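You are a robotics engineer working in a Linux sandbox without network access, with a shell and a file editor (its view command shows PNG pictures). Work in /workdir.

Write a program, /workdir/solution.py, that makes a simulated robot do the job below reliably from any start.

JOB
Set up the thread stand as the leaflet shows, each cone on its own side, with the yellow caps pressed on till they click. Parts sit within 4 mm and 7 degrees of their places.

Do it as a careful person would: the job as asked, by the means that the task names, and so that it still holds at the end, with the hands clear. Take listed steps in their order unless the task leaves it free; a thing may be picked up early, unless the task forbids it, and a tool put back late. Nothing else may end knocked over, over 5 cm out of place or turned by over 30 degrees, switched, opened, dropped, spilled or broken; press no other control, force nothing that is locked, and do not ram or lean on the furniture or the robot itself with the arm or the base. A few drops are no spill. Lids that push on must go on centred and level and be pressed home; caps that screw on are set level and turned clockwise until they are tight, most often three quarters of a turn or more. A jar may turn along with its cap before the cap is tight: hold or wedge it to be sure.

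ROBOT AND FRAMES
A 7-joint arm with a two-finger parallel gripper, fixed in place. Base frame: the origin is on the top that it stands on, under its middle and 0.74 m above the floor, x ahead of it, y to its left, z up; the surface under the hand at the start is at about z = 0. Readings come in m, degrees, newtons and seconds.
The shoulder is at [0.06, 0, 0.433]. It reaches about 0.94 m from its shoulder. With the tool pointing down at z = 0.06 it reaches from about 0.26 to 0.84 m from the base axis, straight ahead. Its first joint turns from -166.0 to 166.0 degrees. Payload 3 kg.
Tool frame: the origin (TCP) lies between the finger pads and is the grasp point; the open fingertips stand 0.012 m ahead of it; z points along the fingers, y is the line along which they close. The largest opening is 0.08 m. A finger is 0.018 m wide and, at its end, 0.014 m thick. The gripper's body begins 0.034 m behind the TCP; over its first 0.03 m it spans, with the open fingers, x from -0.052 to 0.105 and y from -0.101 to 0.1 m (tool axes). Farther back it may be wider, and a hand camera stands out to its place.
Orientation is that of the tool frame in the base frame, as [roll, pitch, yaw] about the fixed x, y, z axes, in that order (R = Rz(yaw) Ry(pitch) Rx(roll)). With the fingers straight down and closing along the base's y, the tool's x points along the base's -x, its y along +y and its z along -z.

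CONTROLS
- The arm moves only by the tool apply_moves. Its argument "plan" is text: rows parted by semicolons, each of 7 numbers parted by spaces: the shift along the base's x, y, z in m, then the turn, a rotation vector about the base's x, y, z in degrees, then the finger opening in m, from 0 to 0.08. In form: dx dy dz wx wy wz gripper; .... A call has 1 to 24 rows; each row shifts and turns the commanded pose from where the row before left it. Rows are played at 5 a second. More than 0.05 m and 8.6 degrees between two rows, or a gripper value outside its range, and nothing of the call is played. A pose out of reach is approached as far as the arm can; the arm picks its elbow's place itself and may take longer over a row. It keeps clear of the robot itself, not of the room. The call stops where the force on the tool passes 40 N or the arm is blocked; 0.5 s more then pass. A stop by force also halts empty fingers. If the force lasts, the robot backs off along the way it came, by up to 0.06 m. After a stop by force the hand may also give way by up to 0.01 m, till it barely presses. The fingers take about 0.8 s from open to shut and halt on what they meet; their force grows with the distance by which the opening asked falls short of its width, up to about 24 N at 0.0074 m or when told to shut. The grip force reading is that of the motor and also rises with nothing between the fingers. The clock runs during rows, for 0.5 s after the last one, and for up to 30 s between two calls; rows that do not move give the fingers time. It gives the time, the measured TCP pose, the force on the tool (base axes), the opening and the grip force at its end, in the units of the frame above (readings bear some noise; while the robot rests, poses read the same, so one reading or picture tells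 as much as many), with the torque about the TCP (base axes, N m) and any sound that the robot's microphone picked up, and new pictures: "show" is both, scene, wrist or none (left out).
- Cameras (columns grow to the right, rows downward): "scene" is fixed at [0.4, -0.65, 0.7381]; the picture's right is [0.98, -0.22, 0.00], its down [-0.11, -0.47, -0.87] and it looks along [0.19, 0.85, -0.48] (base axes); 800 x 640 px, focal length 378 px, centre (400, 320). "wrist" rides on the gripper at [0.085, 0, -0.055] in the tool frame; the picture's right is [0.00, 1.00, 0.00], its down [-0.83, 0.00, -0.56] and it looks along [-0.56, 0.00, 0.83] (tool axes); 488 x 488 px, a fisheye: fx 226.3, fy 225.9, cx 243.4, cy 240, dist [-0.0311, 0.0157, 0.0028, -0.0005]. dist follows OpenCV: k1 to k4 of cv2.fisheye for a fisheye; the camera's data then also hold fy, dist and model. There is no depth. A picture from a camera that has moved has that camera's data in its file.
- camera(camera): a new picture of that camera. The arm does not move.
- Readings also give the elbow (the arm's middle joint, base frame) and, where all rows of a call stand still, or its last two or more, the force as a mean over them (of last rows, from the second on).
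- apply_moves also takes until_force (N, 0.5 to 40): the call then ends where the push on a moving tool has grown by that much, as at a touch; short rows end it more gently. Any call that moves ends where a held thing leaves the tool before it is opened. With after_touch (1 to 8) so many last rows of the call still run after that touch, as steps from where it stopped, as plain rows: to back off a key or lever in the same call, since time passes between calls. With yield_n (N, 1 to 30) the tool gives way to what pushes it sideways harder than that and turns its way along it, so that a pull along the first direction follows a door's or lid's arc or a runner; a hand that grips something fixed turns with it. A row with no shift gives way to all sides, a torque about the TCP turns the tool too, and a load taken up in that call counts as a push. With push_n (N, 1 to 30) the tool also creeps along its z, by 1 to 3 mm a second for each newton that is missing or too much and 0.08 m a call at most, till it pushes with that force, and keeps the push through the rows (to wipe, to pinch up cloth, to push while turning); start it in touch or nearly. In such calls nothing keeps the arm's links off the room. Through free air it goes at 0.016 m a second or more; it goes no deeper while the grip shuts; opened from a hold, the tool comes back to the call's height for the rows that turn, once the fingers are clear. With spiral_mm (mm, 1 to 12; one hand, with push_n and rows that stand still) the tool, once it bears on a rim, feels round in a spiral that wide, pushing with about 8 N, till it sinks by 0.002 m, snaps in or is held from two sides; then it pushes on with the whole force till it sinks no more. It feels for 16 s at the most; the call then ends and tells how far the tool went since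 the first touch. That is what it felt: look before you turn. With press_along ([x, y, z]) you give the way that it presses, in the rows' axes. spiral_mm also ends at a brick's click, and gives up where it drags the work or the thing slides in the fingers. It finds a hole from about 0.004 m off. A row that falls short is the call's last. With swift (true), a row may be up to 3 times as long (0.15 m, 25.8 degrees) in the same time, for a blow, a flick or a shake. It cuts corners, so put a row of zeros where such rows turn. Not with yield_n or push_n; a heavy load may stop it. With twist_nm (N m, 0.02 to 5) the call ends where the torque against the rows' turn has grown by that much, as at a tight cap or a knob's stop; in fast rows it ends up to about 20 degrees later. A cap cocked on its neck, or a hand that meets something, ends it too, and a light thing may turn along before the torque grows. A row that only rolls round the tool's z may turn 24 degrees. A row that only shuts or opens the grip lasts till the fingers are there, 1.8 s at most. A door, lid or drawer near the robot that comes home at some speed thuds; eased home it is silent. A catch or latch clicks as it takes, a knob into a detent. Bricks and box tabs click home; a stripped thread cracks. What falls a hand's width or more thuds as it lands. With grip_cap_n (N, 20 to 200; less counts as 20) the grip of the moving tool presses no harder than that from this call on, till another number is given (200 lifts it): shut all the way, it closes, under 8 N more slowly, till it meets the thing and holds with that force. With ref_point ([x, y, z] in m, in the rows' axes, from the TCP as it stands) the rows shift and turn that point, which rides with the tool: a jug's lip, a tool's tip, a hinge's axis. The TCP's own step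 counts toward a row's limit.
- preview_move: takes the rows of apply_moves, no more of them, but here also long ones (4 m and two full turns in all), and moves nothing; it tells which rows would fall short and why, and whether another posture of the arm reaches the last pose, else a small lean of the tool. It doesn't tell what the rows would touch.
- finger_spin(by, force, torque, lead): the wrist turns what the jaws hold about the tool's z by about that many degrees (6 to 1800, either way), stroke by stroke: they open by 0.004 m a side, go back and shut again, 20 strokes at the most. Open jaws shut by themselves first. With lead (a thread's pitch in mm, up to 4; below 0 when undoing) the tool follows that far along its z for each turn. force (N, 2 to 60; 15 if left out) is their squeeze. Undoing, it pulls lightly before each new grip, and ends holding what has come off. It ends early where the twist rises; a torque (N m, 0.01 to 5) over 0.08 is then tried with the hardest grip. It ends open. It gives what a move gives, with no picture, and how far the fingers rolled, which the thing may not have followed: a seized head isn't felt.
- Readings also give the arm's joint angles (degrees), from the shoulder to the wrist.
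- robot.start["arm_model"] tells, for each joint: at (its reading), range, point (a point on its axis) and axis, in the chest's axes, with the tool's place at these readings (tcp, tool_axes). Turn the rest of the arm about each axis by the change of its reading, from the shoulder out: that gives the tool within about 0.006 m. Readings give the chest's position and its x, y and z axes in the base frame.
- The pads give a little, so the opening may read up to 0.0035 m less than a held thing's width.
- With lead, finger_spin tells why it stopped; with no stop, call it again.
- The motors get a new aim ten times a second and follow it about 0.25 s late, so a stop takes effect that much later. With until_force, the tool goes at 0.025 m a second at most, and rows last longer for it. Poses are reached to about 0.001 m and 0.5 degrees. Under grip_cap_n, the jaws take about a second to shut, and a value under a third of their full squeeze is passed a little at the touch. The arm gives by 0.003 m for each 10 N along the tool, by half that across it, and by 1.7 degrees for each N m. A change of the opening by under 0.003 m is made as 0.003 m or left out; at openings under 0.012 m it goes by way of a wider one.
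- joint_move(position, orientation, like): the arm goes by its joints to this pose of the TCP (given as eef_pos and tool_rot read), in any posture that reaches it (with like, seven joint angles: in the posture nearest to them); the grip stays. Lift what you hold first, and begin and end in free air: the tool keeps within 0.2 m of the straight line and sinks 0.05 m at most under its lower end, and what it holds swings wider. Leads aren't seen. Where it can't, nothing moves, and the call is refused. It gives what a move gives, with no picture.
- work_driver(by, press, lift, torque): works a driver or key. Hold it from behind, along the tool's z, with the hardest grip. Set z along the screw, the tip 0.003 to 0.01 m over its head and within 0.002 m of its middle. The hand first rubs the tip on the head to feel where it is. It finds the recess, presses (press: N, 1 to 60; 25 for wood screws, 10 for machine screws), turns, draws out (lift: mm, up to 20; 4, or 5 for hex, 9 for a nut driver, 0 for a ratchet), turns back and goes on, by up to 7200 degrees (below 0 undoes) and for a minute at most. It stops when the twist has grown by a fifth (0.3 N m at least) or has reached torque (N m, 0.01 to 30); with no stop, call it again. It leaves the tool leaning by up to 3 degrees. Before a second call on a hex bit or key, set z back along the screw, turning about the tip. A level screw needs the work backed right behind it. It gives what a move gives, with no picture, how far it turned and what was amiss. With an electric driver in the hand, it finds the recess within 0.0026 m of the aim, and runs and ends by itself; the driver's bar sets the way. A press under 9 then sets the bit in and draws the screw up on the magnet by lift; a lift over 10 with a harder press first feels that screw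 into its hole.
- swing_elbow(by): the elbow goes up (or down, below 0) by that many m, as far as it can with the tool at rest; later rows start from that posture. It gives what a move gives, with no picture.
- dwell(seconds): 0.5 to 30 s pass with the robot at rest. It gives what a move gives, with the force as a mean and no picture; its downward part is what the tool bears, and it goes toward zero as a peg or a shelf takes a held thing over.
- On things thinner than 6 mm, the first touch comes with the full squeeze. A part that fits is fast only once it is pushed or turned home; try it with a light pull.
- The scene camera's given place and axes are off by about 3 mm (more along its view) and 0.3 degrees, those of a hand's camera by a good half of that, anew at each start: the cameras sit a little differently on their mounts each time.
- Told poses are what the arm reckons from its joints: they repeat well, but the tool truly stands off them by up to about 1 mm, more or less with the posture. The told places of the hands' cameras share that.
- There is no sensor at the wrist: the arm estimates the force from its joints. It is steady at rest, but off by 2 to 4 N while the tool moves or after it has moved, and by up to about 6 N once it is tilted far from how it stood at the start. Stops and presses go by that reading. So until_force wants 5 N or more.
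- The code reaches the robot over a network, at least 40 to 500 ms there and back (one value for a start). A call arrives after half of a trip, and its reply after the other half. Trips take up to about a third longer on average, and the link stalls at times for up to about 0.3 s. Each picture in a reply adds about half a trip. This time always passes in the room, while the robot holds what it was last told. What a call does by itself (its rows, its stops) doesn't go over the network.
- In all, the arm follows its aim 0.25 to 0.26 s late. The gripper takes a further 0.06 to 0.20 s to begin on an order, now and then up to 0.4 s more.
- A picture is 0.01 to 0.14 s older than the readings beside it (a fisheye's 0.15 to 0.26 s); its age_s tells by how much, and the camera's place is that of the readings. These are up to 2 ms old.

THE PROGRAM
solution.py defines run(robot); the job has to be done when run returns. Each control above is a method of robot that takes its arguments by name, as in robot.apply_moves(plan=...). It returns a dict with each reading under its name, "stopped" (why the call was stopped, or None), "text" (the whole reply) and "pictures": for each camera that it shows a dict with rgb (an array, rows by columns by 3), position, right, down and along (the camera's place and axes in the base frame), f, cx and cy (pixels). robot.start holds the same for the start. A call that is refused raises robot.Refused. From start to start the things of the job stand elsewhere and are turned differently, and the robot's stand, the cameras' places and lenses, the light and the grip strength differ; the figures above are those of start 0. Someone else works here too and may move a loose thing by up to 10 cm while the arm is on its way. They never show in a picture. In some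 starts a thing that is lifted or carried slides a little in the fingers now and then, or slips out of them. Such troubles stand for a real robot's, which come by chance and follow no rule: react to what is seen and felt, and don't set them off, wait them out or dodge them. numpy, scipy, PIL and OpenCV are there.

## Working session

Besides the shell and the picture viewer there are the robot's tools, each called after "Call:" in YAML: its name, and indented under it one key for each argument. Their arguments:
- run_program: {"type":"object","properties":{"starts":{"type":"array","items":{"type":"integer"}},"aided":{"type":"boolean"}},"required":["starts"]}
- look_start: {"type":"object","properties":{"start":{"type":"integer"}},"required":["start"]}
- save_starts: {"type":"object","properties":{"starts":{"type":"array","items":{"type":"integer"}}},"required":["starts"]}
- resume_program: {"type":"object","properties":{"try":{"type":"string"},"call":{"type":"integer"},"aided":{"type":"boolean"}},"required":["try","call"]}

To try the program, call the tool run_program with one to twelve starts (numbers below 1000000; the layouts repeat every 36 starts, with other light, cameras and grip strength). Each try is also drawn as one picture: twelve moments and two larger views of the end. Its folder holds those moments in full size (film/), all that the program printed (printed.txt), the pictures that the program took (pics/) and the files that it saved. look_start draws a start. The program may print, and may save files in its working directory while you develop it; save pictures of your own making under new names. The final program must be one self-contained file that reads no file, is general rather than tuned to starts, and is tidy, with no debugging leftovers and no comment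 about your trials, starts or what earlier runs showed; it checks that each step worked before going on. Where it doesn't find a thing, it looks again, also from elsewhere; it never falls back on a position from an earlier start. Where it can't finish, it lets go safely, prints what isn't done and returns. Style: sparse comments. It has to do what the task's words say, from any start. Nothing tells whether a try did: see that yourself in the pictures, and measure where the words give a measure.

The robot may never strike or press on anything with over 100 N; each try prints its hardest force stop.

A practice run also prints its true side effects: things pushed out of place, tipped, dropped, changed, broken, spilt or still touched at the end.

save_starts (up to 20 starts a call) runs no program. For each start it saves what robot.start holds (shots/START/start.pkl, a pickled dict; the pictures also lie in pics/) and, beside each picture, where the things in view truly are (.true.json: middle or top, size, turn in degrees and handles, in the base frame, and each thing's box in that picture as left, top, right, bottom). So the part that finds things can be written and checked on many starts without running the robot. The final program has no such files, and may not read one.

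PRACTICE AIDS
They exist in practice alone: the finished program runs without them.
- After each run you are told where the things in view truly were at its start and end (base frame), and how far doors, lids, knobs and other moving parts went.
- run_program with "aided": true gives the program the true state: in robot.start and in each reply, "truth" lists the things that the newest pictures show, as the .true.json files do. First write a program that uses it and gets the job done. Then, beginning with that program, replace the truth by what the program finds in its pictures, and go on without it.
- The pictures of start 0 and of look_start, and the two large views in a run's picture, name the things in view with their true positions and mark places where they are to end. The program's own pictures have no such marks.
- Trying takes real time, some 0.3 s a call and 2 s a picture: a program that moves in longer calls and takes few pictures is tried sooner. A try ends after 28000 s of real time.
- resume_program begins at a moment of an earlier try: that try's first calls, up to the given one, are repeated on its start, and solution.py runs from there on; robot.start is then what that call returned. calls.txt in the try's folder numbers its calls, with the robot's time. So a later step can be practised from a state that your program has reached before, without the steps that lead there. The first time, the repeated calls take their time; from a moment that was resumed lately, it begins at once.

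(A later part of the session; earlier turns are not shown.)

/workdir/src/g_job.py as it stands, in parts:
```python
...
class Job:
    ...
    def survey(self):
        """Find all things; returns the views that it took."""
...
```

```bash
cd /workdir
for d in runs/033_start*; do echo "== $(basename $d) $(grep -m1 -E 'discover leaflet.*True' $d/log.txt | sed 's/.*leaflet//; s/  */ /g') pecks $(grep -c 'peck' $d/log.txt) doubt $(grep -c DOUBT $d/log.txt)"; grep -B3 -A14 TROUBLE $d/log.txt | grep -E "DOUBT|TROUBLE|MOVED" | sed 's/  */ /g' | cut -c1-125; done
```

```text
== 033_start170  0.63 at 736 -47 132 lean 0.0 True pecks 10 doubt 6
 303.9 c160 MOVED blue thread cone [0.432, -0.033, 0.044] -126.0 -> [0.385, -0.078, 0.044] -121.0 tilt 0 tcp [ 0.432 -0.032 0
 303.9 c160 follow blue cone 0.01 err 46.1 45.5 0.1 lean 0.0/0 DOUBT
 303.9 c160 TROUBLE the blue cone isn't where it was [ 0.432 -0.032 0.115]
== 033_start62  0.72 at 735 -44 132 lean 0.0 True pecks 10 doubt 1
== 033_start63  0.88 at 314 401 132 lean 0.0 True pecks 10 doubt 4
 445.2 c254 MOVED thread guide [0.735, 0.371, 0.013] 37.0 -> [0.683, 0.409, 0.013] 43.0 tilt 0 tcp [0.72 0.392 0.062]
 445.2 c254 follow guide 0.01 err 53.4 -37.1 -0.5 yaw -6.9 lean 0.0/0 DOUBT
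 445.2 c254 TROUBLE the guide isn't where it was [0.72 0.392 0.062]
== 033_start64  0.72 at 704 -13 132 lean 0.0 True pecks 10 doubt 3
== 033_start65  0.79 at 322 329 132 lean 0.0 True pecks 10 doubt 6
 251.8 c119 MOVED cone holder [0.344, -0.136, 0.018] 71.0 -> [0.339, -0.043, 0.018] 75.0 tilt 0 tcp [ 0.344 -0.136 0.074]
 251.8 c119 follow holder 0.01 err 4.6 -93.4 0.3 lean 0.0/0 DOUBT
 251.8 c119 TROUBLE the holder isn't where it was [ 0.344 -0.136 0.074]
== 033_start66  0.68 at 555 392 132 lean 0.0 True pecks 10 doubt 3
== 033_start67  0.79 at 464 -560 132 lean 0.0 True pecks 10 doubt 2
== 033_start68  0.71 at 667 -46 132 lean 0.0 True pecks 10 doubt 1
== 033_start69  0.70 at 552 389 132 lean 0.0 True pecks 10 doubt 4
== 033_start71  0.78 at 391 -559 132 lean 0.0 True pecks 10 doubt 1
 476.9 c266 MOVED thread guide [0.123, -0.248, 0.013] 177.0 -> [0.102, -0.299, 0.013] 171.0 tilt 0 tcp [ 0.121 -0.272 0.063]
 476.9 c266 follow guide 0.00 err 22.3 51.9 -0.5 yaw 6.2 lean 0.0/0 DOUBT
 476.9 c266 TROUBLE the guide isn't where it was [ 0.121 -0.272 0.063]
== 033_start72  0.68 at 556 391 132 lean 0.0 True pecks 10 doubt 3
== 033_start73  0.74 at 510 553 132 lean 0.0 True pecks 10 doubt 5
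 211.4 c113 MOVED cone holder [0.202, 0.259, 0.018] -6.0 -> [0.259, 0.239, 0.018] -9.0 tilt 0 tcp [0.205 0.265 0.075]
 211.4 c113 follow holder 0.01 err -55.8 20.2 0.1 lean 0.0/0 DOUBT
 211.4 c113 TROUBLE the holder isn't where it was [0.205 0.265 0.075]
```

```bash
cd /workdir; ls; wc -l src/*.py solution.py; cat build.py
```

```text
__pycache__
build.py
cam0.py
dev.py
devhook.py
lib0.py
pics
runs
shots
solution.py
src
start0
tmp
   192 src/a_arm.py
   198 src/b_shapes.py
   385 src/c_vision.py
   159 src/d_motion.py
   286 src/e_scene.py
   189 src/f_plan.py
   577 src/g_job.py
  1987 solution.py
  3973 total
import glob,sys
s=''.join(open(f).read() for f in sorted(glob.glob('/workdir/src/*.py')))
if 'final' in sys.argv:
    s=''.join(l for l in s.splitlines(True) if not l.rstrip().endswith('# dev'))
    assert 'dev.' not in s
else:
    s="import sys; sys.path.insert(0,'/workdir'); import devhook as dev\n"+s
compile(s,'solution.py','exec'); open('/workdir/solution.py','w').write(s); print(s.count('\n'),'lines')
```

```bash
cd /workdir; cat src/a_arm.py src/b_shapes.py
```

```text
from collections import namedtuple

import cv2
import numpy as np
from scipy.spatial.transform import Rotation

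MM = 0.001
EX, EY, UP = np.eye(3)
DOWN = np.diag([-1.0, 1.0, -1.0])


# ---------------------------------------------------------------- geometry

def rot(axis, degrees):
    """Rotation matrices about axis 0, 1 or 2."""
    a = np.radians(degrees)
    m = np.zeros(np.shape(a) + (3, 3))
    i, j = (axis + 1) % 3, (axis + 2) % 3
    m[..., axis, axis] = 1
    m[..., i, i] = m[..., j, j] = np.cos(a)
    m[..., j, i] = np.sin(a)
    m[..., i, j] = -np.sin(a)
    return m


def turn(vector):
    return Rotation.from_rotvec(vector).as_matrix()


def turn_between(start, end):
    return Rotation.from_matrix(end @ np.swapaxes(start, -1, -2)).as_rotvec()


def norm(v):
    return np.linalg.norm(v, axis=-1)


def unit(v):
    return v / (norm(v)[..., None] + 1e-12)


def heading(v):
    return np.degrees(np.arctan2(v[..., 1], v[..., 0]))


def wrap(angle, period=360.0):
    return (angle + period / 2) % period - period / 2


def grid(*axes):
    return np.stack(np.meshgrid(*axes, indexing="ij"), -1).reshape(-1, len(axes))


def span(low, high, step):
    return np.linspace(low, high, int(np.ceil(abs(high - low) / step - 1e-9)) + 1)


# ---------------------------------------------------------------- the arm's model

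SHOULDER = np.array([0.06, 0.0, 0.433])
LIMITS = np.array([[-164, 164], [-99, 99], [-164, 164], [29, 174], [-164, 164], [-33, 179], [-209, 119.0]])
JOINT_AXES = (2, 1, 2, 1, 2, 1, 2)
LINKS = {2: [0.0825, 0, 0.316], 3: [-0.0825, 0, 0.384], 5: [-0.088, 0, 0.207]}
HAND_BOXES = MM * np.array([
    [[-24, -103, -65], [24, 103, -35]], [[-31, -106, -108], [31, 106, -65]],
    [[-54, -18, -90], [-30, 18, -47]], [[72, -15, -90], [114, 15, -52]],
    [[28, -7, -105], [80, 7, -72]], [[-50, -85, -175], [50, 85, -108]]])
FINGER_BOXES = MM * np.array([[[-10, 0, -12], [10, 17, 12]], [[-11, 3, -36], [11, 28, -12]]])
STAND = np.concatenate([
    grid(span(-0.2, 0.145, 0.015), [-0.13, 0.215], [0.08, 0.1]),
    grid([0.145], span(-0.13, 0.215, 0.012), [0.08, 0.1]),
    grid(span(-0.1, 0.13, 0.03), span(-0.11, 0.2, 0.03), [0.1]),
    grid([-0.14], [0.15, 0.19], span(0.1, 1.0, 0.04))])


def forward(q):
    """TCP, tool axes, and each joint's point and frame, for postures q in degrees."""
    frame = np.broadcast_to(np.eye(3), q.shape[:-1] + (3, 3))
    at = np.broadcast_to(SHOULDER, q.shape[:-1] + (3,))
    points, frames = [], []
    for i, axis in enumerate(JOINT_AXES):
        frame = frame @ rot(axis, q[..., i])
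        points.append(at)
        frames.append(frame)
        if i in LINKS:
            at = at + frame @ LINKS[i]
    return at, frame, np.stack(points, -2), np.stack(frames, -3)


def inverse(p, R, seeds, rounds=30):
    """Postures near the seeds that reach the poses, and which of them do."""
    q = np.array(seeds, float)
    for left in range(rounds, -1, -1):
        at, frame, points, frames = forward(q)
        error = np.concatenate([p - at, 0.3 * turn_between(frame, R)], -1)
        if not left or norm(error).max() < 1e-4:
            break
        axes = np.stack([frames[:, i, :, a] for i, a in enumerate(JOINT_AXES)], 1)
        J = np.concatenate([np.cross(axes, at[:, None] - points), 0.3 * axes], -1)
        room = np.minimum(q - LIMITS[:, 0], LIMITS[:, 1] - q)
        weighted = J * np.clip(room / 25, 0.05, 1)[..., None]
        damping = (1e-5 + 0.03 * norm(error))[:, None, None] * np.eye(6)
        step = weighted @ np.linalg.solve(np.swapaxes(J, 1, 2) @ weighted + damping, error[..., None])
        q = np.clip(q + np.degrees(step[..., 0]), LIMITS[:, 0], LIMITS[:, 1])
    return q, norm(error) < 4e-4


def seed_postures(p, R, swivel):
    """Rough postures for the poses, the elbow swung sideways by swivel degrees."""
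    wrist = p - 0.207 * R[:, :, 2] - SHOULDER
    wrist[:, :2] -= 0.06 * unit(wrist[:, :2])
    reach = np.clip(norm(wrist), 0.22, 0.7)
    bend = 26.8 + np.degrees(np.arccos((reach ** 2 - 0.2609) / 0.2565))
    local = np.array(LINKS[2]) + rot(1, bend) @ LINKS[3]
    pitch = np.degrees(np.arccos(unit(wrist)[:, 2]) - np.arctan2(local[:, 0], local[:, 2]))
    upper = turn(unit(wrist) * np.radians(swivel)) @ rot(2, heading(wrist)) @ rot(1, pitch)
    side = np.where(pitch < 0, -1.0, 1.0) if swivel == 0 else np.ones(len(p))
    q1 = heading(upper[:, :, 2] * side[:, None])
    side = np.where(abs(wrap(q1 - heading(wrist))) > 100, -side, side)
    q1 = heading(upper[:, :, 2] * side[:, None])
    q2 = side * np.degrees(np.arccos(np.clip(upper[:, 2, 2], -1, 1)))
    q3 = heading((np.swapaxes(rot(2, q1) @ rot(1, q2), 1, 2) @ upper)[:, :, 0])
    hand = np.swapaxes(upper @ rot(1, bend), 1, 2) @ R
    q5 = heading(hand[:, :, 2])
    q5 = np.where((abs(q5) > 100) & (hand[:, 2, 2] > 0.85), wrap(q5 + 180), q5)
    hand = np.swapaxes(rot(2, q5), 1, 2) @ hand
    q6 = np.degrees(np.arctan2(hand[:, 0, 2], hand[:, 2, 2]))
    q7 = wrap(heading((np.swapaxes(rot(1, q6), 1, 2) @ hand)[:, :, 0]) + 45) - 45
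    return np.clip(np.stack([q1, q2, q3, bend, q5, q6, q7], 1), LIMITS[:, 0] + 5, LIMITS[:, 1] - 5)


def hand_boxes(opening):
    finger = FINGER_BOXES + [0, opening / 2, 0]
    other = finger * [1, -1, 1]
    other[:, :, 1] = other[:, ::-1, 1]
    return np.concatenate([HAND_BOXES, finger, other])


def box_corners(boxes):
    return np.concatenate([grid(*box.T) for box in boxes])


def hand_clearance(p, R, boxes, points, table=0.0):
    """Least distance from boxes in the tool frame to the points and the table, for each pose."""
    gap = (p[:, 2] - table + (R[:, 2] @ box_corners(boxes).T).min(1)).astype(np.float32)
    near = (points > p.min(0) - 0.22).all(1) & (points < p.max(0) + 0.22).all(1)
    if near.any():
        local = ((points[near] - p[:, None]) @ R).astype(np.float32).transpose(2, 0, 1).copy()
        for low, high in boxes.astype(np.float32):
            d = [np.maximum(low[i] - local[i], local[i] - high[i]) for i in range(3)]
            outside = np.sqrt(sum(np.maximum(v, 0) ** 2 for v in d))
            inside = np.minimum(np.maximum(np.maximum(d[0], d[1]), d[2]), 0)
            gap = np.minimum(gap, (outside + inside).min(1))
    return gap


def arm_clearance(q, points):
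    """Least distances of the arm's links to the points, and of the hand and wrist to the arm itself."""
    p, R, at, frames = forward(q)
    elbow, wrist, side, forearm = at[:, 3], at[:, 4], frames[:, 4, :, 1], frames[:, 4, :, 2]
    balls = [(p - 0.17 * R[:, :, 2], 0.05), (p - 0.24 * R[:, :, 2], 0.05), (wrist, 0.058),
             (wrist + 0.075 * side, 0.055), (wrist - 0.1 * forearm + 0.075 * side, 0.045),
             (wrist - 0.2 * forearm + 0.03 * side, 0.06), (wrist - 0.3 * forearm, 0.068), (elbow, 0.11)]
    centres = np.stack([c for c, _ in balls], 1)
    radii = np.array([r for _, r in balls])
    flat = centres.reshape(-1, 3)
    high = points[points[:, 2] > flat[:, 2].min() - 0.15]
    squares = (flat ** 2).sum(1)[:, None] + (high ** 2).sum(1) - 2 * flat @ high.T
    room = np.sqrt(np.maximum(squares.min(1, initial=1.0), 0)).reshape(len(q), -1)
    room = (np.minimum(room, centres[:, :, 2]) - radii).min(1)

    corners = p[:, None] + box_corners(HAND_BOXES) @ np.swapaxes(R, 1, 2)
    probes = np.concatenate([centres[:, :5], corners, p[:, None]], 1)
    sizes = np.concatenate([radii[:5], np.zeros(corners.shape[1]), [0.02]])
    own = np.full(len(q), 1.0)
    across = frames[:, 1, :, 1] * 0.07
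    for a, b, radius in ((SHOULDER - 0.3 * UP + 0 * p, SHOULDER + 0 * p, 0.075),
                         (SHOULDER - across, SHOULDER + across, 0.065),
                         (SHOULDER + 0 * p, SHOULDER + 0.2 * frames[:, 1, :, 2], 0.065)):
        d = (b - a)[:, None]
        t = np.clip(((probes - a[:, None]) * d).sum(-1) / (d ** 2).sum(-1), 0, 1)
        own = np.minimum(own, (norm(probes - a[:, None] - t[..., None] * d) - sizes).min(1) - radius)
    return room, own


def posture_cost(q, points):
    room, own = arm_clearance(q, points)
    slack = np.minimum(q - LIMITS[:, 0], LIMITS[:, 1] - q)
    cost = (np.maximum(1 - slack / 18, 0) ** 2).sum(1) * 3
    cost += 4 * np.maximum(1 - room / 0.04, 0) ** 2 + 4 * np.maximum(1 - own / 0.04, 0) ** 2
    cost += 0.5 * (q[:, 4] / 90) ** 2 + 0.3 * (q[:, 2] / 90) ** 2 + 0.1 * ((q[:, 6] + 45) / 150) ** 2
    return np.where((room < 0.005) | (own < 0.005), np.inf, cost)


# ---------------------------------------------------------------- the things' shapes (mm; origin under the middle)

COLOURS = ("table", "red", "blue", "yellow", "green", "tan", "white", "dark", "grey", "hole", "card", "steel", "hand")
TABLE, RED, BLUE, YELLOW, GREEN, TAN, WHITE, DARK, GREY, HOLE, CARD, STEEL, HAND = range(len(COLOURS))


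def disc(radius, n=32):
    a = np.arange(n) * 2 * np.pi / n
    return radius * 2 / (1 + np.cos(np.pi / n)) * np.stack([np.cos(a), np.sin(a)], 1)


def rectangle(width, depth, corner=0.0):
    signs = np.array([[1, 1], [-1, 1], [-1, -1], [1, -1.0]])
    if not corner:
        return signs * [width / 2, depth / 2]
    a = np.radians(90 * np.arange(4)[:, None] + np.linspace(0, 90, 6))
    arcs = corner * np.stack([np.cos(a), np.sin(a)], -1)
    return (arcs + (signs * [width / 2 - corner, depth / 2 - corner])[:, None]).reshape(-1, 2)


class Solid:
    """A convex prism or frustum, with points along its edges."""

    def __init__(self, colour, outline, z0, z1, taper=1.0, at=(0, 0, 0), R=np.eye(3), mark=False, step=4.0):
        self.colour, self.mark = colour, mark
        at = np.append(at, 0)[:3]
        low, high = (MM * (np.column_stack([outline * k, np.full(len(outline), z)]) @ R.T + at)
                     for k, z in ((1, z0), (taper, z1)))
        sides = unit(np.cross(np.roll(low, -1, 0) - low, high - low))
        axis = R[:, 2]
        self.normals = np.vstack([sides, axis, -axis])
        self.offsets = (self.normals * np.vstack([low, high[0], low[0]])).sum(1)
        self.corners = np.vstack([low, high])
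        self.centre = self.corners.mean(0)
        self.radius = norm(self.corners - self.centre).max()
        edges = []
        for i, side in enumerate(sides):
            j = (i + 1) % len(sides)
            edges.append((high[i], high[j], side, axis))
            if not mark:
                edges += [(low[i], low[j], side, -axis), (low[j], high[j], side, sides[j])]
        rows = []
        for a, b, n1, n2 in edges:
            count = max(1, int(round(norm(b - a) / (step * MM))))
            rows += [np.r_[a + (b - a) * (k + 0.5) / count, unit(b - a), n1, n2, norm(b - a) / count]
                     for k in range(count)]
        self.edges = np.array(rows)

    def entry(self, origin, rays, shrink=0.0):
        """How far each ray goes before it enters, infinite for a miss."""
        slope = rays @ self.normals.T
        slope[abs(slope) < 1e-9] = 1e-9
        t = (self.offsets - shrink - self.normals @ origin) / slope
        near = np.where(slope < 0, t, 0).max(1)
        return np.where(near < np.where(slope > 0, t, np.inf).min(1), near, np.inf)


class Shape:
    def __init__(self, solids, symmetry, extra=None):
        self.solids, self.symmetry = solids, symmetry
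        self.colour = solids[0].colour
        self.edges = np.vstack([s.edges for s in solids])
        self.owner = np.concatenate([np.full(len(s.edges), i) for i, s in enumerate(solids)])
        self.corners = np.vstack([s.corners for s in solids])
        self.box = np.array([self.corners.min(0), self.corners.max(0)])
        self.centre = self.box.mean(0)
        self.radius = norm(self.corners - self.centre).max()
        self.height = self.corners[:, 2].max()
        self.core = np.vstack([0.6 * s.edges[:, :3] + 0.4 * s.centre for s in solids if not s.mark])
        points = np.vstack([self.corners, self.edges[:, :3]] + ([] if extra is None else [extra]))
        self.points = points[np.unique(np.floor(points / 0.008), axis=0, return_index=True)[1]]


def mark(colour, outline, z, at=(0, 0), R=np.eye(3)):
    return Solid(colour, outline, z - 0.5, z + 0.05, at=at, R=R, mark=True, step=2.5)


def cone_shape(colour):
    return Shape([Solid(colour, disc(26), 3, 74, 0.75), Solid(colour, disc(25), 0, 3, 1.04),
                  Solid(colour, disc(19.5), 74, 76, 0.95), Solid(TAN, disc(11.3), 76, 80),
                  mark(HOLE, disc(6.8, 16), 80), mark(HOLE, disc(13), 0, R=rot(0, 180))], 0)


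def guide_shape():
    solids = [Solid(GREEN, rectangle(19.5, 19.5), 0, 17, step=2.5), mark(HOLE, rectangle(8.6, 8.6), 17)]
    for side in (-1, 1):
        eye = np.array([55.0 * side, -56.0])
        solids += [Solid(GREEN, rectangle(62, 7), 0, 6, at=0.52 * eye, R=rot(2, heading(eye))),
                   Solid(WHITE, disc(8, 16), 0, 6, at=eye)]
    return Shape(solids, 360)


def tray_shape(colour, extra=()):
    solids = [Solid(colour, rectangle(220, 240, 10), 0, 4, step=10)]
    for angle, reach, length in ((0, 120, 204), (90, 110, 224), (180, 120, 204), (270, 110, 224)):
        R = rot(2, angle)
        solids.append(Solid(colour, rectangle(length, 3), 4, 14, at=R @ [0, reach - 1.5, 0], R=R, step=8))
    return Shape(solids + list(extra), 360 if extra else 180)


ROUND_SOCKETS = np.array([[-55.0, -18, 28], [55, -18, 28]])
SQUARE_SOCKET = np.array([0.0, 38, 36])
ROUND_SLEEVES = np.array([[-70.0, 70, 28], [0, 70, 28]])
SQUARE_SLEEVE = np.array([70.0, 70, 28])
LEAFLET_LEAN = rot(0, 60)
SHAPES = {
    "spindle": Shape([Solid(STEEL, disc(6, 20), 0, 113), Solid(STEEL, disc(4, 12), 113, 124, step=2.5),
                      Solid(STEEL, disc(4, 12), 124, 125, 0.78)], 0),
    "holder": Shape([Solid(WHITE, disc(28), 1, 10), Solid(WHITE, disc(27), 0, 1, 28 / 27),
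                     Solid(WHITE, disc(12.5, 24), 10, 28, 0.73),
                     mark(HOLE, disc(6.5, 16), 28), mark(HOLE, disc(6.5, 16), 0, R=rot(0, 180))], 0),
    "red cone": cone_shape(RED),
    "blue cone": cone_shape(BLUE),
    "cap": Shape([Solid(YELLOW, disc(12.9), 1.4, 13.8), Solid(YELLOW, disc(12.9), 13.8, 15.8),
                  Solid(YELLOW, disc(12.9), 15.8, 17, 0.55), Solid(YELLOW, disc(11.4), 0, 1.4, 12.9 / 11.4),
                  mark(HOLE, disc(4.5, 12), 0, R=rot(0, 180))], 0),
    "mast": Shape([Solid(STEEL, rectangle(12, 12), 0, 155), Solid(STEEL, rectangle(8, 8), 155, 173, step=2)], 90),
    "guide": guide_shape(),
    "foot": Shape(
        [Solid(DARK, rectangle(199.5, 120, 19), 1, 8.5, step=6)]
        + [Solid(DARK, disc(15, 24), 9.5, s[2], at=s[:2]) for s in ROUND_SOCKETS]
        + [mark(HOLE, disc(6.5, 20), s[2], s[:2]) for s in ROUND_SOCKETS]
        + [Solid(DARK, rectangle(25, 25), 9.5, 36, at=SQUARE_SOCKET[:2]),
           mark(HOLE, rectangle(12.6, 12.6), 36, SQUARE_SOCKET[:2])], 360),
    "spindle tray": tray_shape(TAN, [Solid(TAN, disc(11, 20), 4, 28, at=s[:2]) for s in ROUND_SLEEVES]
                               + [Solid(TAN, rectangle(22, 22), 4, 28, at=SQUARE_SLEEVE[:2])]),
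    "cone tray": tray_shape(GREY),
    "leaflet": Shape([Solid(CARD, rectangle(420, 300), -2, 0, at=(0, -20, 134), R=LEAFLET_LEAN, step=12),
                      Solid(CARD, rectangle(420, 190), 0, 2, at=(0, 1), step=20)], 360,
                     MM * (grid(span(-210, 210, 18), span(-148, 148, 18), [0]) @ LEAFLET_LEAN.T + [0, -20, 134])),
}


class Thing:
    """A shape at a pose. It rests on base; if it sits in a socket, it can lean about the height pivot."""

    def __init__(self, kind, p, R, pivot=None):
        self.kind, self.shape = kind, SHAPES[kind]
        self.p, self.R = np.array(p, float), np.array(R, float)
        self.base, self.pivot, self.fitted = None, pivot, False

    def at(self, local):
        return self.p + np.asarray(local) @ self.R.T

    def copy(self):
        return Thing(self.kind, self.p, self.R, self.pivot)

    def turned_over(self):
        return Thing(self.kind, self.top, self.R @ rot(0, 180))

    def out_of(self, p, R):
        """The thing, given in the frame at p and R, in the base frame."""
        return Thing(self.kind, p + R @ self.p, R @ self.R)

    def within(self, p, R):
        return Thing(self.kind, (self.p - p) @ R, R.T @ self.R)

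    @property
    def middle(self):
        return self.at(self.shape.centre)

    @property
    def top(self):
        return self.at(self.shape.height * UP)

    @property
    def lowest(self):
        return self.at(self.shape.corners)[:, 2].min()

    @property
    def big(self):
        return self.shape.radius > 0.1

    @property
    def lean(self):
        return np.degrees(np.arccos(np.clip(self.R[2, 2], -1, 1)))

    def contains(self, points):
        local = (points - self.p) @ self.R
        return np.any([(local @ s.normals.T < s.offsets).all(1) for s in self.shape.solids], 0)

    def trace(self, origin, rays, shrink=0.0):
        """Distance to the first hit along each ray, and the colour there."""
        depth, colour = np.full(len(rays), np.inf), np.zeros(len(rays), int)
        origin, rays = (origin - self.p) @ self.R, rays @ self.R
        for solid in [self.shape] + self.shape.solids:
            to = solid.centre - origin
            near = np.nonzero(to @ to - np.maximum(rays @ to, 0) ** 2 < solid.radius ** 2)[0]
            if solid is self.shape:
                if not len(near):
                    break
            elif len(near):
                t = solid.entry(origin, rays[near], shrink)
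                first = t < depth[near]
                depth[near[first]], colour[near[first]] = t[first], solid.colour
        return depth, colour
```

```bash
cd /workdir; cat src/c_vision.py
```

```text
# ---------------------------------------------------------------- pictures

INF = 9.0
# Bounds on log(R/G), log(B/G) and log brightness against the table top, and their softness.
COLOUR_BOUNDS = {
    TABLE: ((-0.08, 0.055), (-0.08, 0.055), (-INF, INF), 0.03),
    RED: ((0.62, INF), (-0.3, INF), (-INF, INF), 0.2),
    BLUE: ((-INF, 0.05), (0.33, INF), (-INF, INF), 0.15),
    YELLOW: ((0.0, 0.65), (-INF, -0.48), (-0.9, INF), 0.15),
    GREEN: ((-INF, -0.11), (-INF, -0.05), (-INF, INF), 0.08),
    TAN: ((0.15, 0.7), (-0.7, -0.07), (-0.7, INF), 0.06),
    WHITE: ((0.06, 0.2), (-0.04, 0.14), (0.0, INF), 0.05),
    DARK: ((0.05, 0.2), (0.035, 0.2), (-1.5, 0.05), 0.04),
    GREY: ((0.05, 0.19), (0.045, 0.2), (-0.3, 0.7), 0.04),
    HOLE: ((-INF, INF), (-INF, INF), (-INF, -0.7), 0.3),
    CARD: ((0.07, 0.24), (-0.1, 0.09), (0.05, INF), 0.05),
    STEEL: ((0.03, 0.25), (-0.04, 0.25), (-0.2, INF), 0.05),
}


def sample(image, uv):
    flat = uv.reshape(-1, 2).astype(np.float32)
    count = len(flat)
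    flat = np.pad(flat, ((0, 256 - count % 256), (0, 0))).reshape(-1, 256, 2)
    values = cv2.remap(image, flat, None, cv2.INTER_LINEAR, borderMode=cv2.BORDER_REPLICATE)
    return values.reshape((-1,) + image.shape[2:])[:count].reshape(uv.shape[:-1] + image.shape[2:])


def usual_green(views):
    """A first guess at the table top's colour, from what the views show round the robot."""
    spots = rot(2, span(-90, 90, 3)) @ EX * span(0.25, 0.55, 0.02)[:, None, None]
    pixels = np.concatenate([sample(view.rgb, uv)[view.shows(uv)] for view in views for uv in [view.project(spots)]])
    tints = np.log(pixels + 8) @ [[1, 0], [-1, -1], [0, 1]]
    alike = (norm(tints[:, None] - tints) < 0.025) & (tints.sum(1) < -0.12)
    return np.median(pixels[alike[alike.sum(1).argmax()]], 0) if alike.any() else np.median(pixels, 0)


def table_colour(rgb, guess):
    """The table top's colour in a wrist picture; it serves as the white balance."""
    pixels = rgb[10:300:2, 60:430:2].reshape(-1, 3)
    pixels = pixels[(pixels[:, 1] > 25) & (pixels[:, 1] < 245)]
    for reach in (0.07, 0.05, 0.04):
        ratio = np.log((pixels + 8) / (guess + 8))
        alike = norm(ratio[:, [0, 2]] - ratio[:, 1:2]) < reach
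        if alike.sum() > 1200:
            guess = np.median(pixels[alike], 0)
    return guess


class Mount:
    """The wrist camera's place and axes in the tool frame as told, and their error."""

    def __init__(self, picture, p, R):
        u, _, v = np.linalg.svd(np.array([picture["right"], picture["down"], picture["along"]], float))
        self.place, self.axes, self.error = (np.array(picture["position"]) - p) @ R, u @ v @ R, np.zeros(6)


class View:
    """A wrist picture with its camera's model."""

    def __init__(self, picture, p, R, opening, mount, balance):
        self.tool_p, self.tool_R, self.mount = p, R, mount
        self.f = np.array([picture["f"], picture["fy"]])
        self.c = np.array([picture["cx"], picture["cy"]])
        self.k = np.append(np.array(picture["dist"])[::-1], 1)
        self.rgb = cv2.GaussianBlur(picture["rgb"].astype(np.float32), (0, 0), 0.6)
        self.rebalance(balance)
        self.hand = Thing("cap", p, R)
        self.hand.shape = Shape([Solid(HAND, rectangle(*(b - a)[:2]), a[2], b[2], at=(a + b)[:2] / 2, step=500)
                                 for a, b in hand_boxes(opening)[[0, 1, 6, 7, 8, 9]] / MM], 360)
        self.carried, self.tensor = [], None

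    def rebalance(self, guess):
        self.balance, self.members = table_colour(self.rgb, guess), {}
        ratio = np.log((self.rgb + 8) / (self.balance + 8).astype(np.float32))
        self.features = ratio[..., 0] - ratio[..., 1], ratio[..., 2] - ratio[..., 1], ratio[..., 1]

    @property
    def origin(self):
        return self.tool_p + self.tool_R @ (self.mount.place + self.mount.error[:3])

    @property
    def axes(self):
        return self.mount.axes @ (self.tool_R @ turn(self.mount.error[3:])).T

    def project(self, points):
        q = (points - self.origin) @ self.axes.T
        r = np.hypot(q[..., 0], q[..., 1]) + 1e-12
        angle = np.minimum(np.arctan2(r, q[..., 2]), 1.5)
        return q[..., :2] * (angle * np.polyval(self.k, angle ** 2) / r)[..., None] * self.f + self.c

    def rays(self, uv):
        m = (uv - self.c) / self.f
        r = norm(m) + 1e-12
        angle = r
        for _ in range(5):
            angle = r / np.polyval(self.k, angle ** 2)
        return np.concatenate([m * (np.sin(angle) / r)[..., None], np.cos(angle)[..., None]], -1) @ self.axes

    def on_level(self, uv, z):
        rays = self.rays(uv)
        return self.origin + rays * ((z - self.origin[2]) / np.minimum(rays[..., 2], -1e-3))[..., None]

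    def shows(self, uv):
        return (norm(uv - self.c) < 240) & (uv.min(-1) > 4) & (uv[..., 0] < self.rgb.shape[1] - 5)

    def member(self, colour):
        """How well each pixel fits a colour, from 0 to 1."""
        if colour not in self.members:
            *bounds, soft = COLOUR_BOUNDS[colour]
            self.members[colour] = np.prod([
                np.clip(np.minimum(f - low, high - f) / width + 0.5, 0, 1)
                for f, (low, high), width in zip(self.features, bounds, (soft, soft, 0.3))], 0)
            if colour == STEEL:
                ratio = np.log((self.rgb + 8) / (cv2.medianBlur(self.rgb.astype(np.uint8), 41) + 8.0))
                self.members[colour] *= (ratio.mean(2) > 0.22) | (ratio[..., 2] - ratio[..., 0] > 0.2)
        return self.members[colour]

    def edginess(self, uv, normal):
        """How clearly an edge runs through the pixels, across the normals."""
        if self.tensor is None:
            gx, gy = (cv2.Sobel(self.rgb, -1, i, 1 - i) / 8 for i in (1, 0))
            tensor = np.stack([(gx * gx).sum(2), (gx * gy).sum(2), (gy * gy).sum(2)], -1)
            self.tensor = cv2.GaussianBlur(tensor, (0, 0), 0.9)
        xx, xy, yy = np.moveaxis(sample(self.tensor, uv), -1, 0)
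        across = xx * normal[..., 0] ** 2 + 2 * xy * normal[..., 0] * normal[..., 1] + yy * normal[..., 1] ** 2
        return np.maximum(across - 3 * (xx + yy - across), 0) / (xx + yy + 25)


class Outline:
    """The edges of a thing that a view should show, given what else is there."""

    def __init__(self, thing, view, others):
        edges, solids, owner = thing.shape.edges, thing.shape.solids, thing.shape.owner
        to_eye = (view.origin - thing.p) @ thing.R - edges[:, :3]
        n1, n2 = edges[:, 6:9], edges[:, 9:12]
        front1, front2 = (n1 * to_eye).sum(1) > 0, (n2 * to_eye).sum(1) > 0
        is_mark = np.array([s.mark for s in solids])[owner]
        rim = np.where(is_mark, front2, front1 != front2)
        index = np.nonzero(rim | (front1 & front2 & ((n1 * n2).sum(1) < 0.7)))[0]
        total = edges[index, 12].sum()
        index = index[view.shows(view.project(thing.at(edges[index, :3])))]
        rays = unit(-to_eye[index]) @ thing.R.T
        distance = norm(to_eye[index])
        seen = thing.trace(view.origin, rays, 0.3 * MM)[0] > distance
        others = [t for t in others if t is not thing] + [view.hand] + view.carried
        for other in others:
            seen &= other.trace(view.origin, rays, (0.8 if other.kind in FLOORS else -1.2) * MM)[0] > distance
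        index, rays, distance = index[seen], rays[seen], distance[seen]

        self.view, self.index, self.local = view, index, edges[index, :3]
        # Steel that lies flat mirrors the ceiling; steel that stands has no colour of its own.
        self.tinted = thing.shape.colour != STEEL or thing.lean > 55
        self.share = edges[index, 12].sum() / max(total, 1e-9)
        points, along = thing.at(self.local), edges[index, 3:6] @ thing.R.T
        outward = unit(np.cross(along, rays))
        facing = np.where(is_mark[index, None], n1[index], n1[index] + n2[index]) @ thing.R.T
        outward *= np.where((outward * facing).sum(1) < 0, -1, 1)[:, None]
        uv = view.project(points)
        tangent = view.project(points + along * MM) - uv
        self.normal = unit(tangent)[:, ::-1] * [1, -1]
        self.normal *= np.where((self.normal * (view.project(points + outward * MM) - uv)).sum(1) < 0, -1, 1)[:, None]

        past = unit(points + outward * (1.5 * distance / view.f[0])[:, None] - view.origin)
        depth, beyond = np.full(len(index), np.inf), np.full(len(index), TABLE)
        for other in [thing] + others:
            d, colour = other.trace(view.origin, past)
            beyond, depth = np.where(d < depth, colour, beyond), np.minimum(d, depth)
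        self.colour = np.array([s.colour for s in solids], int)[owner[index]]
        self.rim = rim[index] & (beyond != self.colour)
        self.weight = np.minimum(norm(tangent) * edges[index, 12] / MM / 2, 1.5) * np.where(self.rim, 1, 0.4)

    def contrast(self, uv, gap):
        """How well the colours on both sides of the edges fit; uv has the edges on its first axis."""
        normal = self.normal.reshape((len(uv),) + (1,) * (uv.ndim - 2) + (2,))
        inside, outside = np.ones(uv.shape[:-1]), np.zeros(uv.shape[:-1])
        for colour in np.unique(self.colour) if self.tinted else []:
            mine = self.colour == colour
            inside[mine] = sample(self.view.member(colour), uv[mine] - gap * normal[mine])
            mine &= self.rim
            outside[mine] = sample(self.view.member(colour), uv[mine] + gap * normal[mine])
        return inside, outside

    def candidates(self, thing, reach):
        """Offsets along the normals at which the picture has edges, and their strengths."""
        uv = self.view.project(thing.at(self.local))
        steps = np.arange(-reach - 1, reach + 1.1, 0.5)
        line = uv[:, None] + steps[:, None] * self.normal[:, None]
        side = (self.normal[:, ::-1] * [0.7, -0.7])[:, None]
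        profile = (sample(self.view.rgb, line + side) + sample(self.view.rgb, line - side)) / 2
        slope = norm(profile[:, 2:] - profile[:, :-2])
        before, here, after = slope[:, :-2], slope[:, 1:-1], slope[:, 2:]
        offsets = steps[2:-2] + 0.25 * (before - after) / np.minimum(before + after - 2 * here, -1e-6)
        floor = 3 + 0.03 * profile[:, 2:-2].mean(-1)
        inside, outside = self.contrast(line[:, 2:-2], 1.5)
        strength = here ** 2 / (here ** 2 + floor ** 2) * (0.2 + 0.8 * inside) * (1 - 0.8 * outside)
        strength *= np.sqrt(here / (cv2.dilate(here, np.ones((1, 11))) + 1e-6))
        peak = (here >= before) & (here > after)
        return uv, np.where(peak, offsets, 0), strength * peak


# ---------------------------------------------------------------- fitting shapes to pictures

def spread(x=0.0, y=0.0, z=0.0, rx=0.0, ry=0.0, rz=0.0):
    """How far a pose may be off, in mm and degrees."""
    return np.r_[np.array([x, y, z]) * MM, np.radians([rx, ry, rz])]


def edge_terms(thing, view, others, reach, axes, pivot):
    """Edge candidates around a thing's outline, and how the outline moves with the thing and with the camera."""
    outline = Outline(thing, view, others)
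    if not len(outline.index):
        return None
    uv, offsets, strengths = outline.candidates(thing, np.ceil(reach * 1.5))
    points = thing.at(outline.local)
    g = np.stack([((view.project(points + 1e-4 * e) - uv) * outline.normal).sum(1) for e in np.eye(3)], 1) / 1e-4
    of_thing = np.column_stack([g @ axes, np.cross(points - pivot, g) @ axes, outline.rim])
    of_camera = -np.column_stack([g @ view.tool_R, np.cross(points - view.origin, g) @ view.tool_R])
    return of_thing, of_camera, offsets, strengths, outline.weight


def robust_step(J, offsets, strengths, weights, reach, spent):
    """The step, in standard deviations, that best lays the outlines on the candidates."""
    step = np.zeros(J.shape[1])
    for width in np.r_[np.geomspace(reach, 0.7, 7), 0.7, 0.7]:
        odds = strengths * np.exp(-0.5 * ((offsets - (J @ step)[:, None]) / width) ** 2)
        mass = odds.sum(1)
        target = (odds * offsets).sum(1) / (mass + 1e-9)
        w = weights * mass / (mass + 0.3) / max(width, 1.0) ** 2
        step = np.linalg.solve(J.T @ (J * w[:, None]) + np.eye(len(step)), J.T @ (w * target) - spent)
    return step


def nudge(thing, step, axes, pivot):
    swing = turn(axes @ step[3:6])
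    thing.p, thing.R = pivot + swing @ (thing.p - pivot) + axes @ step[:3], swing @ thing.R


def fit(thing, views, others, sigma, reach=4.0, axes=np.eye(3), pivot=None, rounds=2):
    """Move the thing till its edges lie on those of the pictures."""
    pivot = thing.p if pivot is None else pivot
    scale, spent = np.r_[sigma, 0.4], np.zeros(7)
    for _ in range(rounds):
        terms = [t for t in (edge_terms(thing, view, others, reach, axes, pivot) for view in views) if t]
        if not terms:
            return
        J, _, *edges = map(np.concatenate, zip(*terms))
        step = robust_step(J * scale, *edges, reach, spent)
        spent[:6] += step[:6]
        nudge(thing, step * scale, axes, pivot)
        pivot = pivot + axes @ (step * scale)[:3]
        reach = max(reach / 2, 1.5)


def calibrate(mount, sightings, others):
    """Fit the camera's mount along with the places of things, each seen in several views."""
    count = len(sightings)
    scale = np.concatenate([np.r_[spread(5, 5, 0.3, 0, 0, 2 * bool(t.shape.symmetry)), 0.4] for t, _ in sightings]
                           + [spread(2, 2, 2, 0.2, 0.2, 0.2)])
    spent = np.r_[np.zeros(7 * count), mount.error / scale[-6:]]
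    for reach in (5, 3, 1.5):
        rows = []
        for i, (thing, views) in enumerate(sightings):
            for terms in filter(None, (edge_terms(thing, v, others, reach, np.eye(3), thing.middle) for v in views)):
                J = np.zeros((len(terms[0]), len(scale)))
                J[:, 7 * i:7 * i + 7], J[:, -6:] = terms[:2]
                rows.append((J * scale,) + terms[2:])
        step = robust_step(*map(np.concatenate, zip(*rows)), reach, spent)
        spent += step * (np.arange(len(step)) % 7 < 6)
        step *= scale
        for i, (thing, _) in enumerate(sightings):
            nudge(thing, step[7 * i:], np.eye(3), thing.middle)
        mount.error += step[-6:]


def agreement(thing, views, others):
    """How well the pictures bear out the thing's pose (0 to 1), what share of it they show, and how many edges."""
    score, weight, share = 0.0, 1e-9, 0.0
    for view in views:
        outline = Outline(thing, view, others)
        if outline.share > 0.1:
            uv, offsets, strengths = outline.candidates(thing, 2)
            edge = (strengths * np.exp(-0.5 * (offsets / 1.1) ** 2)).max(1)
            inside, outside = outline.contrast(uv, 2.0)
            edge = np.sqrt(edge * view.edginess(uv, outline.normal))
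            colour = inside * (1 - outside) if outline.tinted else edge
            w = outline.weight * np.where(outline.rim, 1, 0.3)
            score += (w * (edge + colour) / 2).sum()
            weight += w.sum()
            share = max(share, outline.share)
    return score / weight, share, weight


def sweep(thing, views, others, shifts, blur, along=None):
    """Rough agreement of the thing at each of the shifts; if along is given, by the edges across it."""
    score, weight = np.zeros(len(shifts)), np.full(len(shifts), 1e-9)
    for view in views:
        outline = Outline(thing, view, others)
        w = outline.weight * outline.rim
        if along is not None:
            points = thing.at(outline.local)
            w = w * (unit(view.project(points + MM * along) - view.project(points)) * outline.normal).sum(1) ** 2
        if np.count_nonzero(w) < 8:
            continue
        w = np.cumsum(w)
        keep = np.searchsorted(w, np.linspace(0.01, 0.99, 56) * w[-1])
        outline.colour, outline.rim, outline.normal = outline.colour[keep], outline.rim[keep], outline.normal[keep]
        uv = view.project(thing.at(outline.local[keep])[:, None] + shifts)
        if outline.tinted:
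            inside, outside = outline.contrast(uv, max(1.5, 0.7 * blur * view.f[0] / norm(thing.middle - view.origin)))
            value = inside * (1 - outside)
        else:
            value = view.edginess(uv, outline.normal[:, None])
        shown = view.shows(uv) * w[-1]
        score += (value * shown).sum(0)
        weight += shown.sum(0) + 3 * w[-1]
    return score / weight


def settle(thing, views, others, radius, step, yaws=(0,), keep=1):
    """The best poses of a thing that is slid and turned on its support, with their agreements."""
    offsets = span(-radius, radius, step)
    shifts = grid(offsets, offsets, [0])
    found = []
    for yaw in yaws:
        trial = Thing(thing.kind, thing.p, rot(2, yaw) @ thing.R)
        trial.p += thing.middle - trial.middle
        scores = sweep(trial, views, others, shifts, step)
        trial.p += shifts[scores.argmax()]
        found.append((scores.max(), trial))
    results = []
    for _, trial in sorted(found, key=lambda f: -f[0])[:keep]:
        turns = 0 if trial.shape.symmetry == 0 and abs(trial.R[2, 2]) > 0.99 else 8
        pixels = max(step * v.f[0] / norm(trial.middle - v.origin) for v in views)
        fit(trial, views, others, spread(10, 10, rz=turns), np.clip(pixels, 2.5, 6), pivot=trial.middle, rounds=3)
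        results.append((agreement(trial, views, others)[0], trial))
    return sorted(results, key=lambda f: -f[0])


def blobs(kind, view, others):
    """Places and headings of patches of the kind's colour and size that no known thing accounts for."""
    shape = SHAPES[kind]
    mask = cv2.GaussianBlur(view.member(shape.colour), (0, 0), 1.5 if shape.radius > 0.1 else 0.5) > 0.5
    if shape.colour in (GREEN, CARD, STEEL):
        mask = cv2.morphologyEx(mask.astype(np.uint8), cv2.MORPH_CLOSE, np.ones((3, 3))) > 0
    uv = np.argwhere(mask)[:, ::-1].astype(float)
    points = view.on_level(uv, 0.012 if shape.colour == STEEL else shape.centre[2] + 0.002)
    free = view.shows(uv) & (norm(points - SHOULDER) < 1.15)
    free &= (points[:, 0] > 0.15) | (points[:, 1] > 0.22) | (points[:, 1] < -0.135)
    rays = view.rays(uv)
    alike = (WHITE, STEEL) if shape.colour in (WHITE, STEEL) else (shape.colour,)
    for other in [view.hand] + view.carried + [t for t in others if t.shape.colour in alike + (CARD,)]:
        free &= np.isinf(other.trace(view.origin, rays, -4 * MM)[0])
    mask[mask] = free
    points = points[free]
    labels = cv2.connectedComponents(mask.astype(np.uint8))[1][mask]
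    areas = (norm(points - view.origin) / view.f[0]) ** 2 / np.maximum(-rays[free, 2], 0.3)
    extent = np.sort(np.ptp(shape.corners, axis=0))
    expected = 0.0012 if kind == "guide" else extent[1] * extent[2]
    sizes = np.bincount(labels, areas, 1) / expected
    found = []
    for i in sorted(np.nonzero((sizes > 0.15) & (sizes < 4))[0], key=lambda i: abs(np.log(sizes[i]))):
        patch = points[labels == i]
        place = np.average(patch, 0, areas[labels == i])
        axes = np.linalg.eigh((patch - place).T @ (patch - place))[1]
        _, width, length = np.ptp(patch @ axes, axis=0)
        if shape.colour != STEEL or max(0.4 * shape.height, 3 * width) < length < 1.5 * shape.height:
            found.append((place, heading(axes[:, 2])))
    return found


def amid_table(ring, views, others, share=0.7):
    """Whether the table top, or things known to be on it, show at that share of a ring's points."""
    ring = np.column_stack([ring, np.zeros(len(ring))])
    shown, fitting = 0, 0
    for view in views:
        uv = view.project(ring)
        known = np.any([np.isfinite(t.trace(view.origin, unit(ring - view.origin), -3 * MM)[0])
                        for t in others + [view.hand]], 0)
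        shown += view.shows(uv).sum()
        fitting += (view.shows(uv) & (known | (sample(view.member(TABLE), uv) > 0.3))).sum()
    dev.log("   amid", round(fitting / max(shown, 1), 2)) if share < 0.7 else None  # dev
    return fitting > share * shown
```

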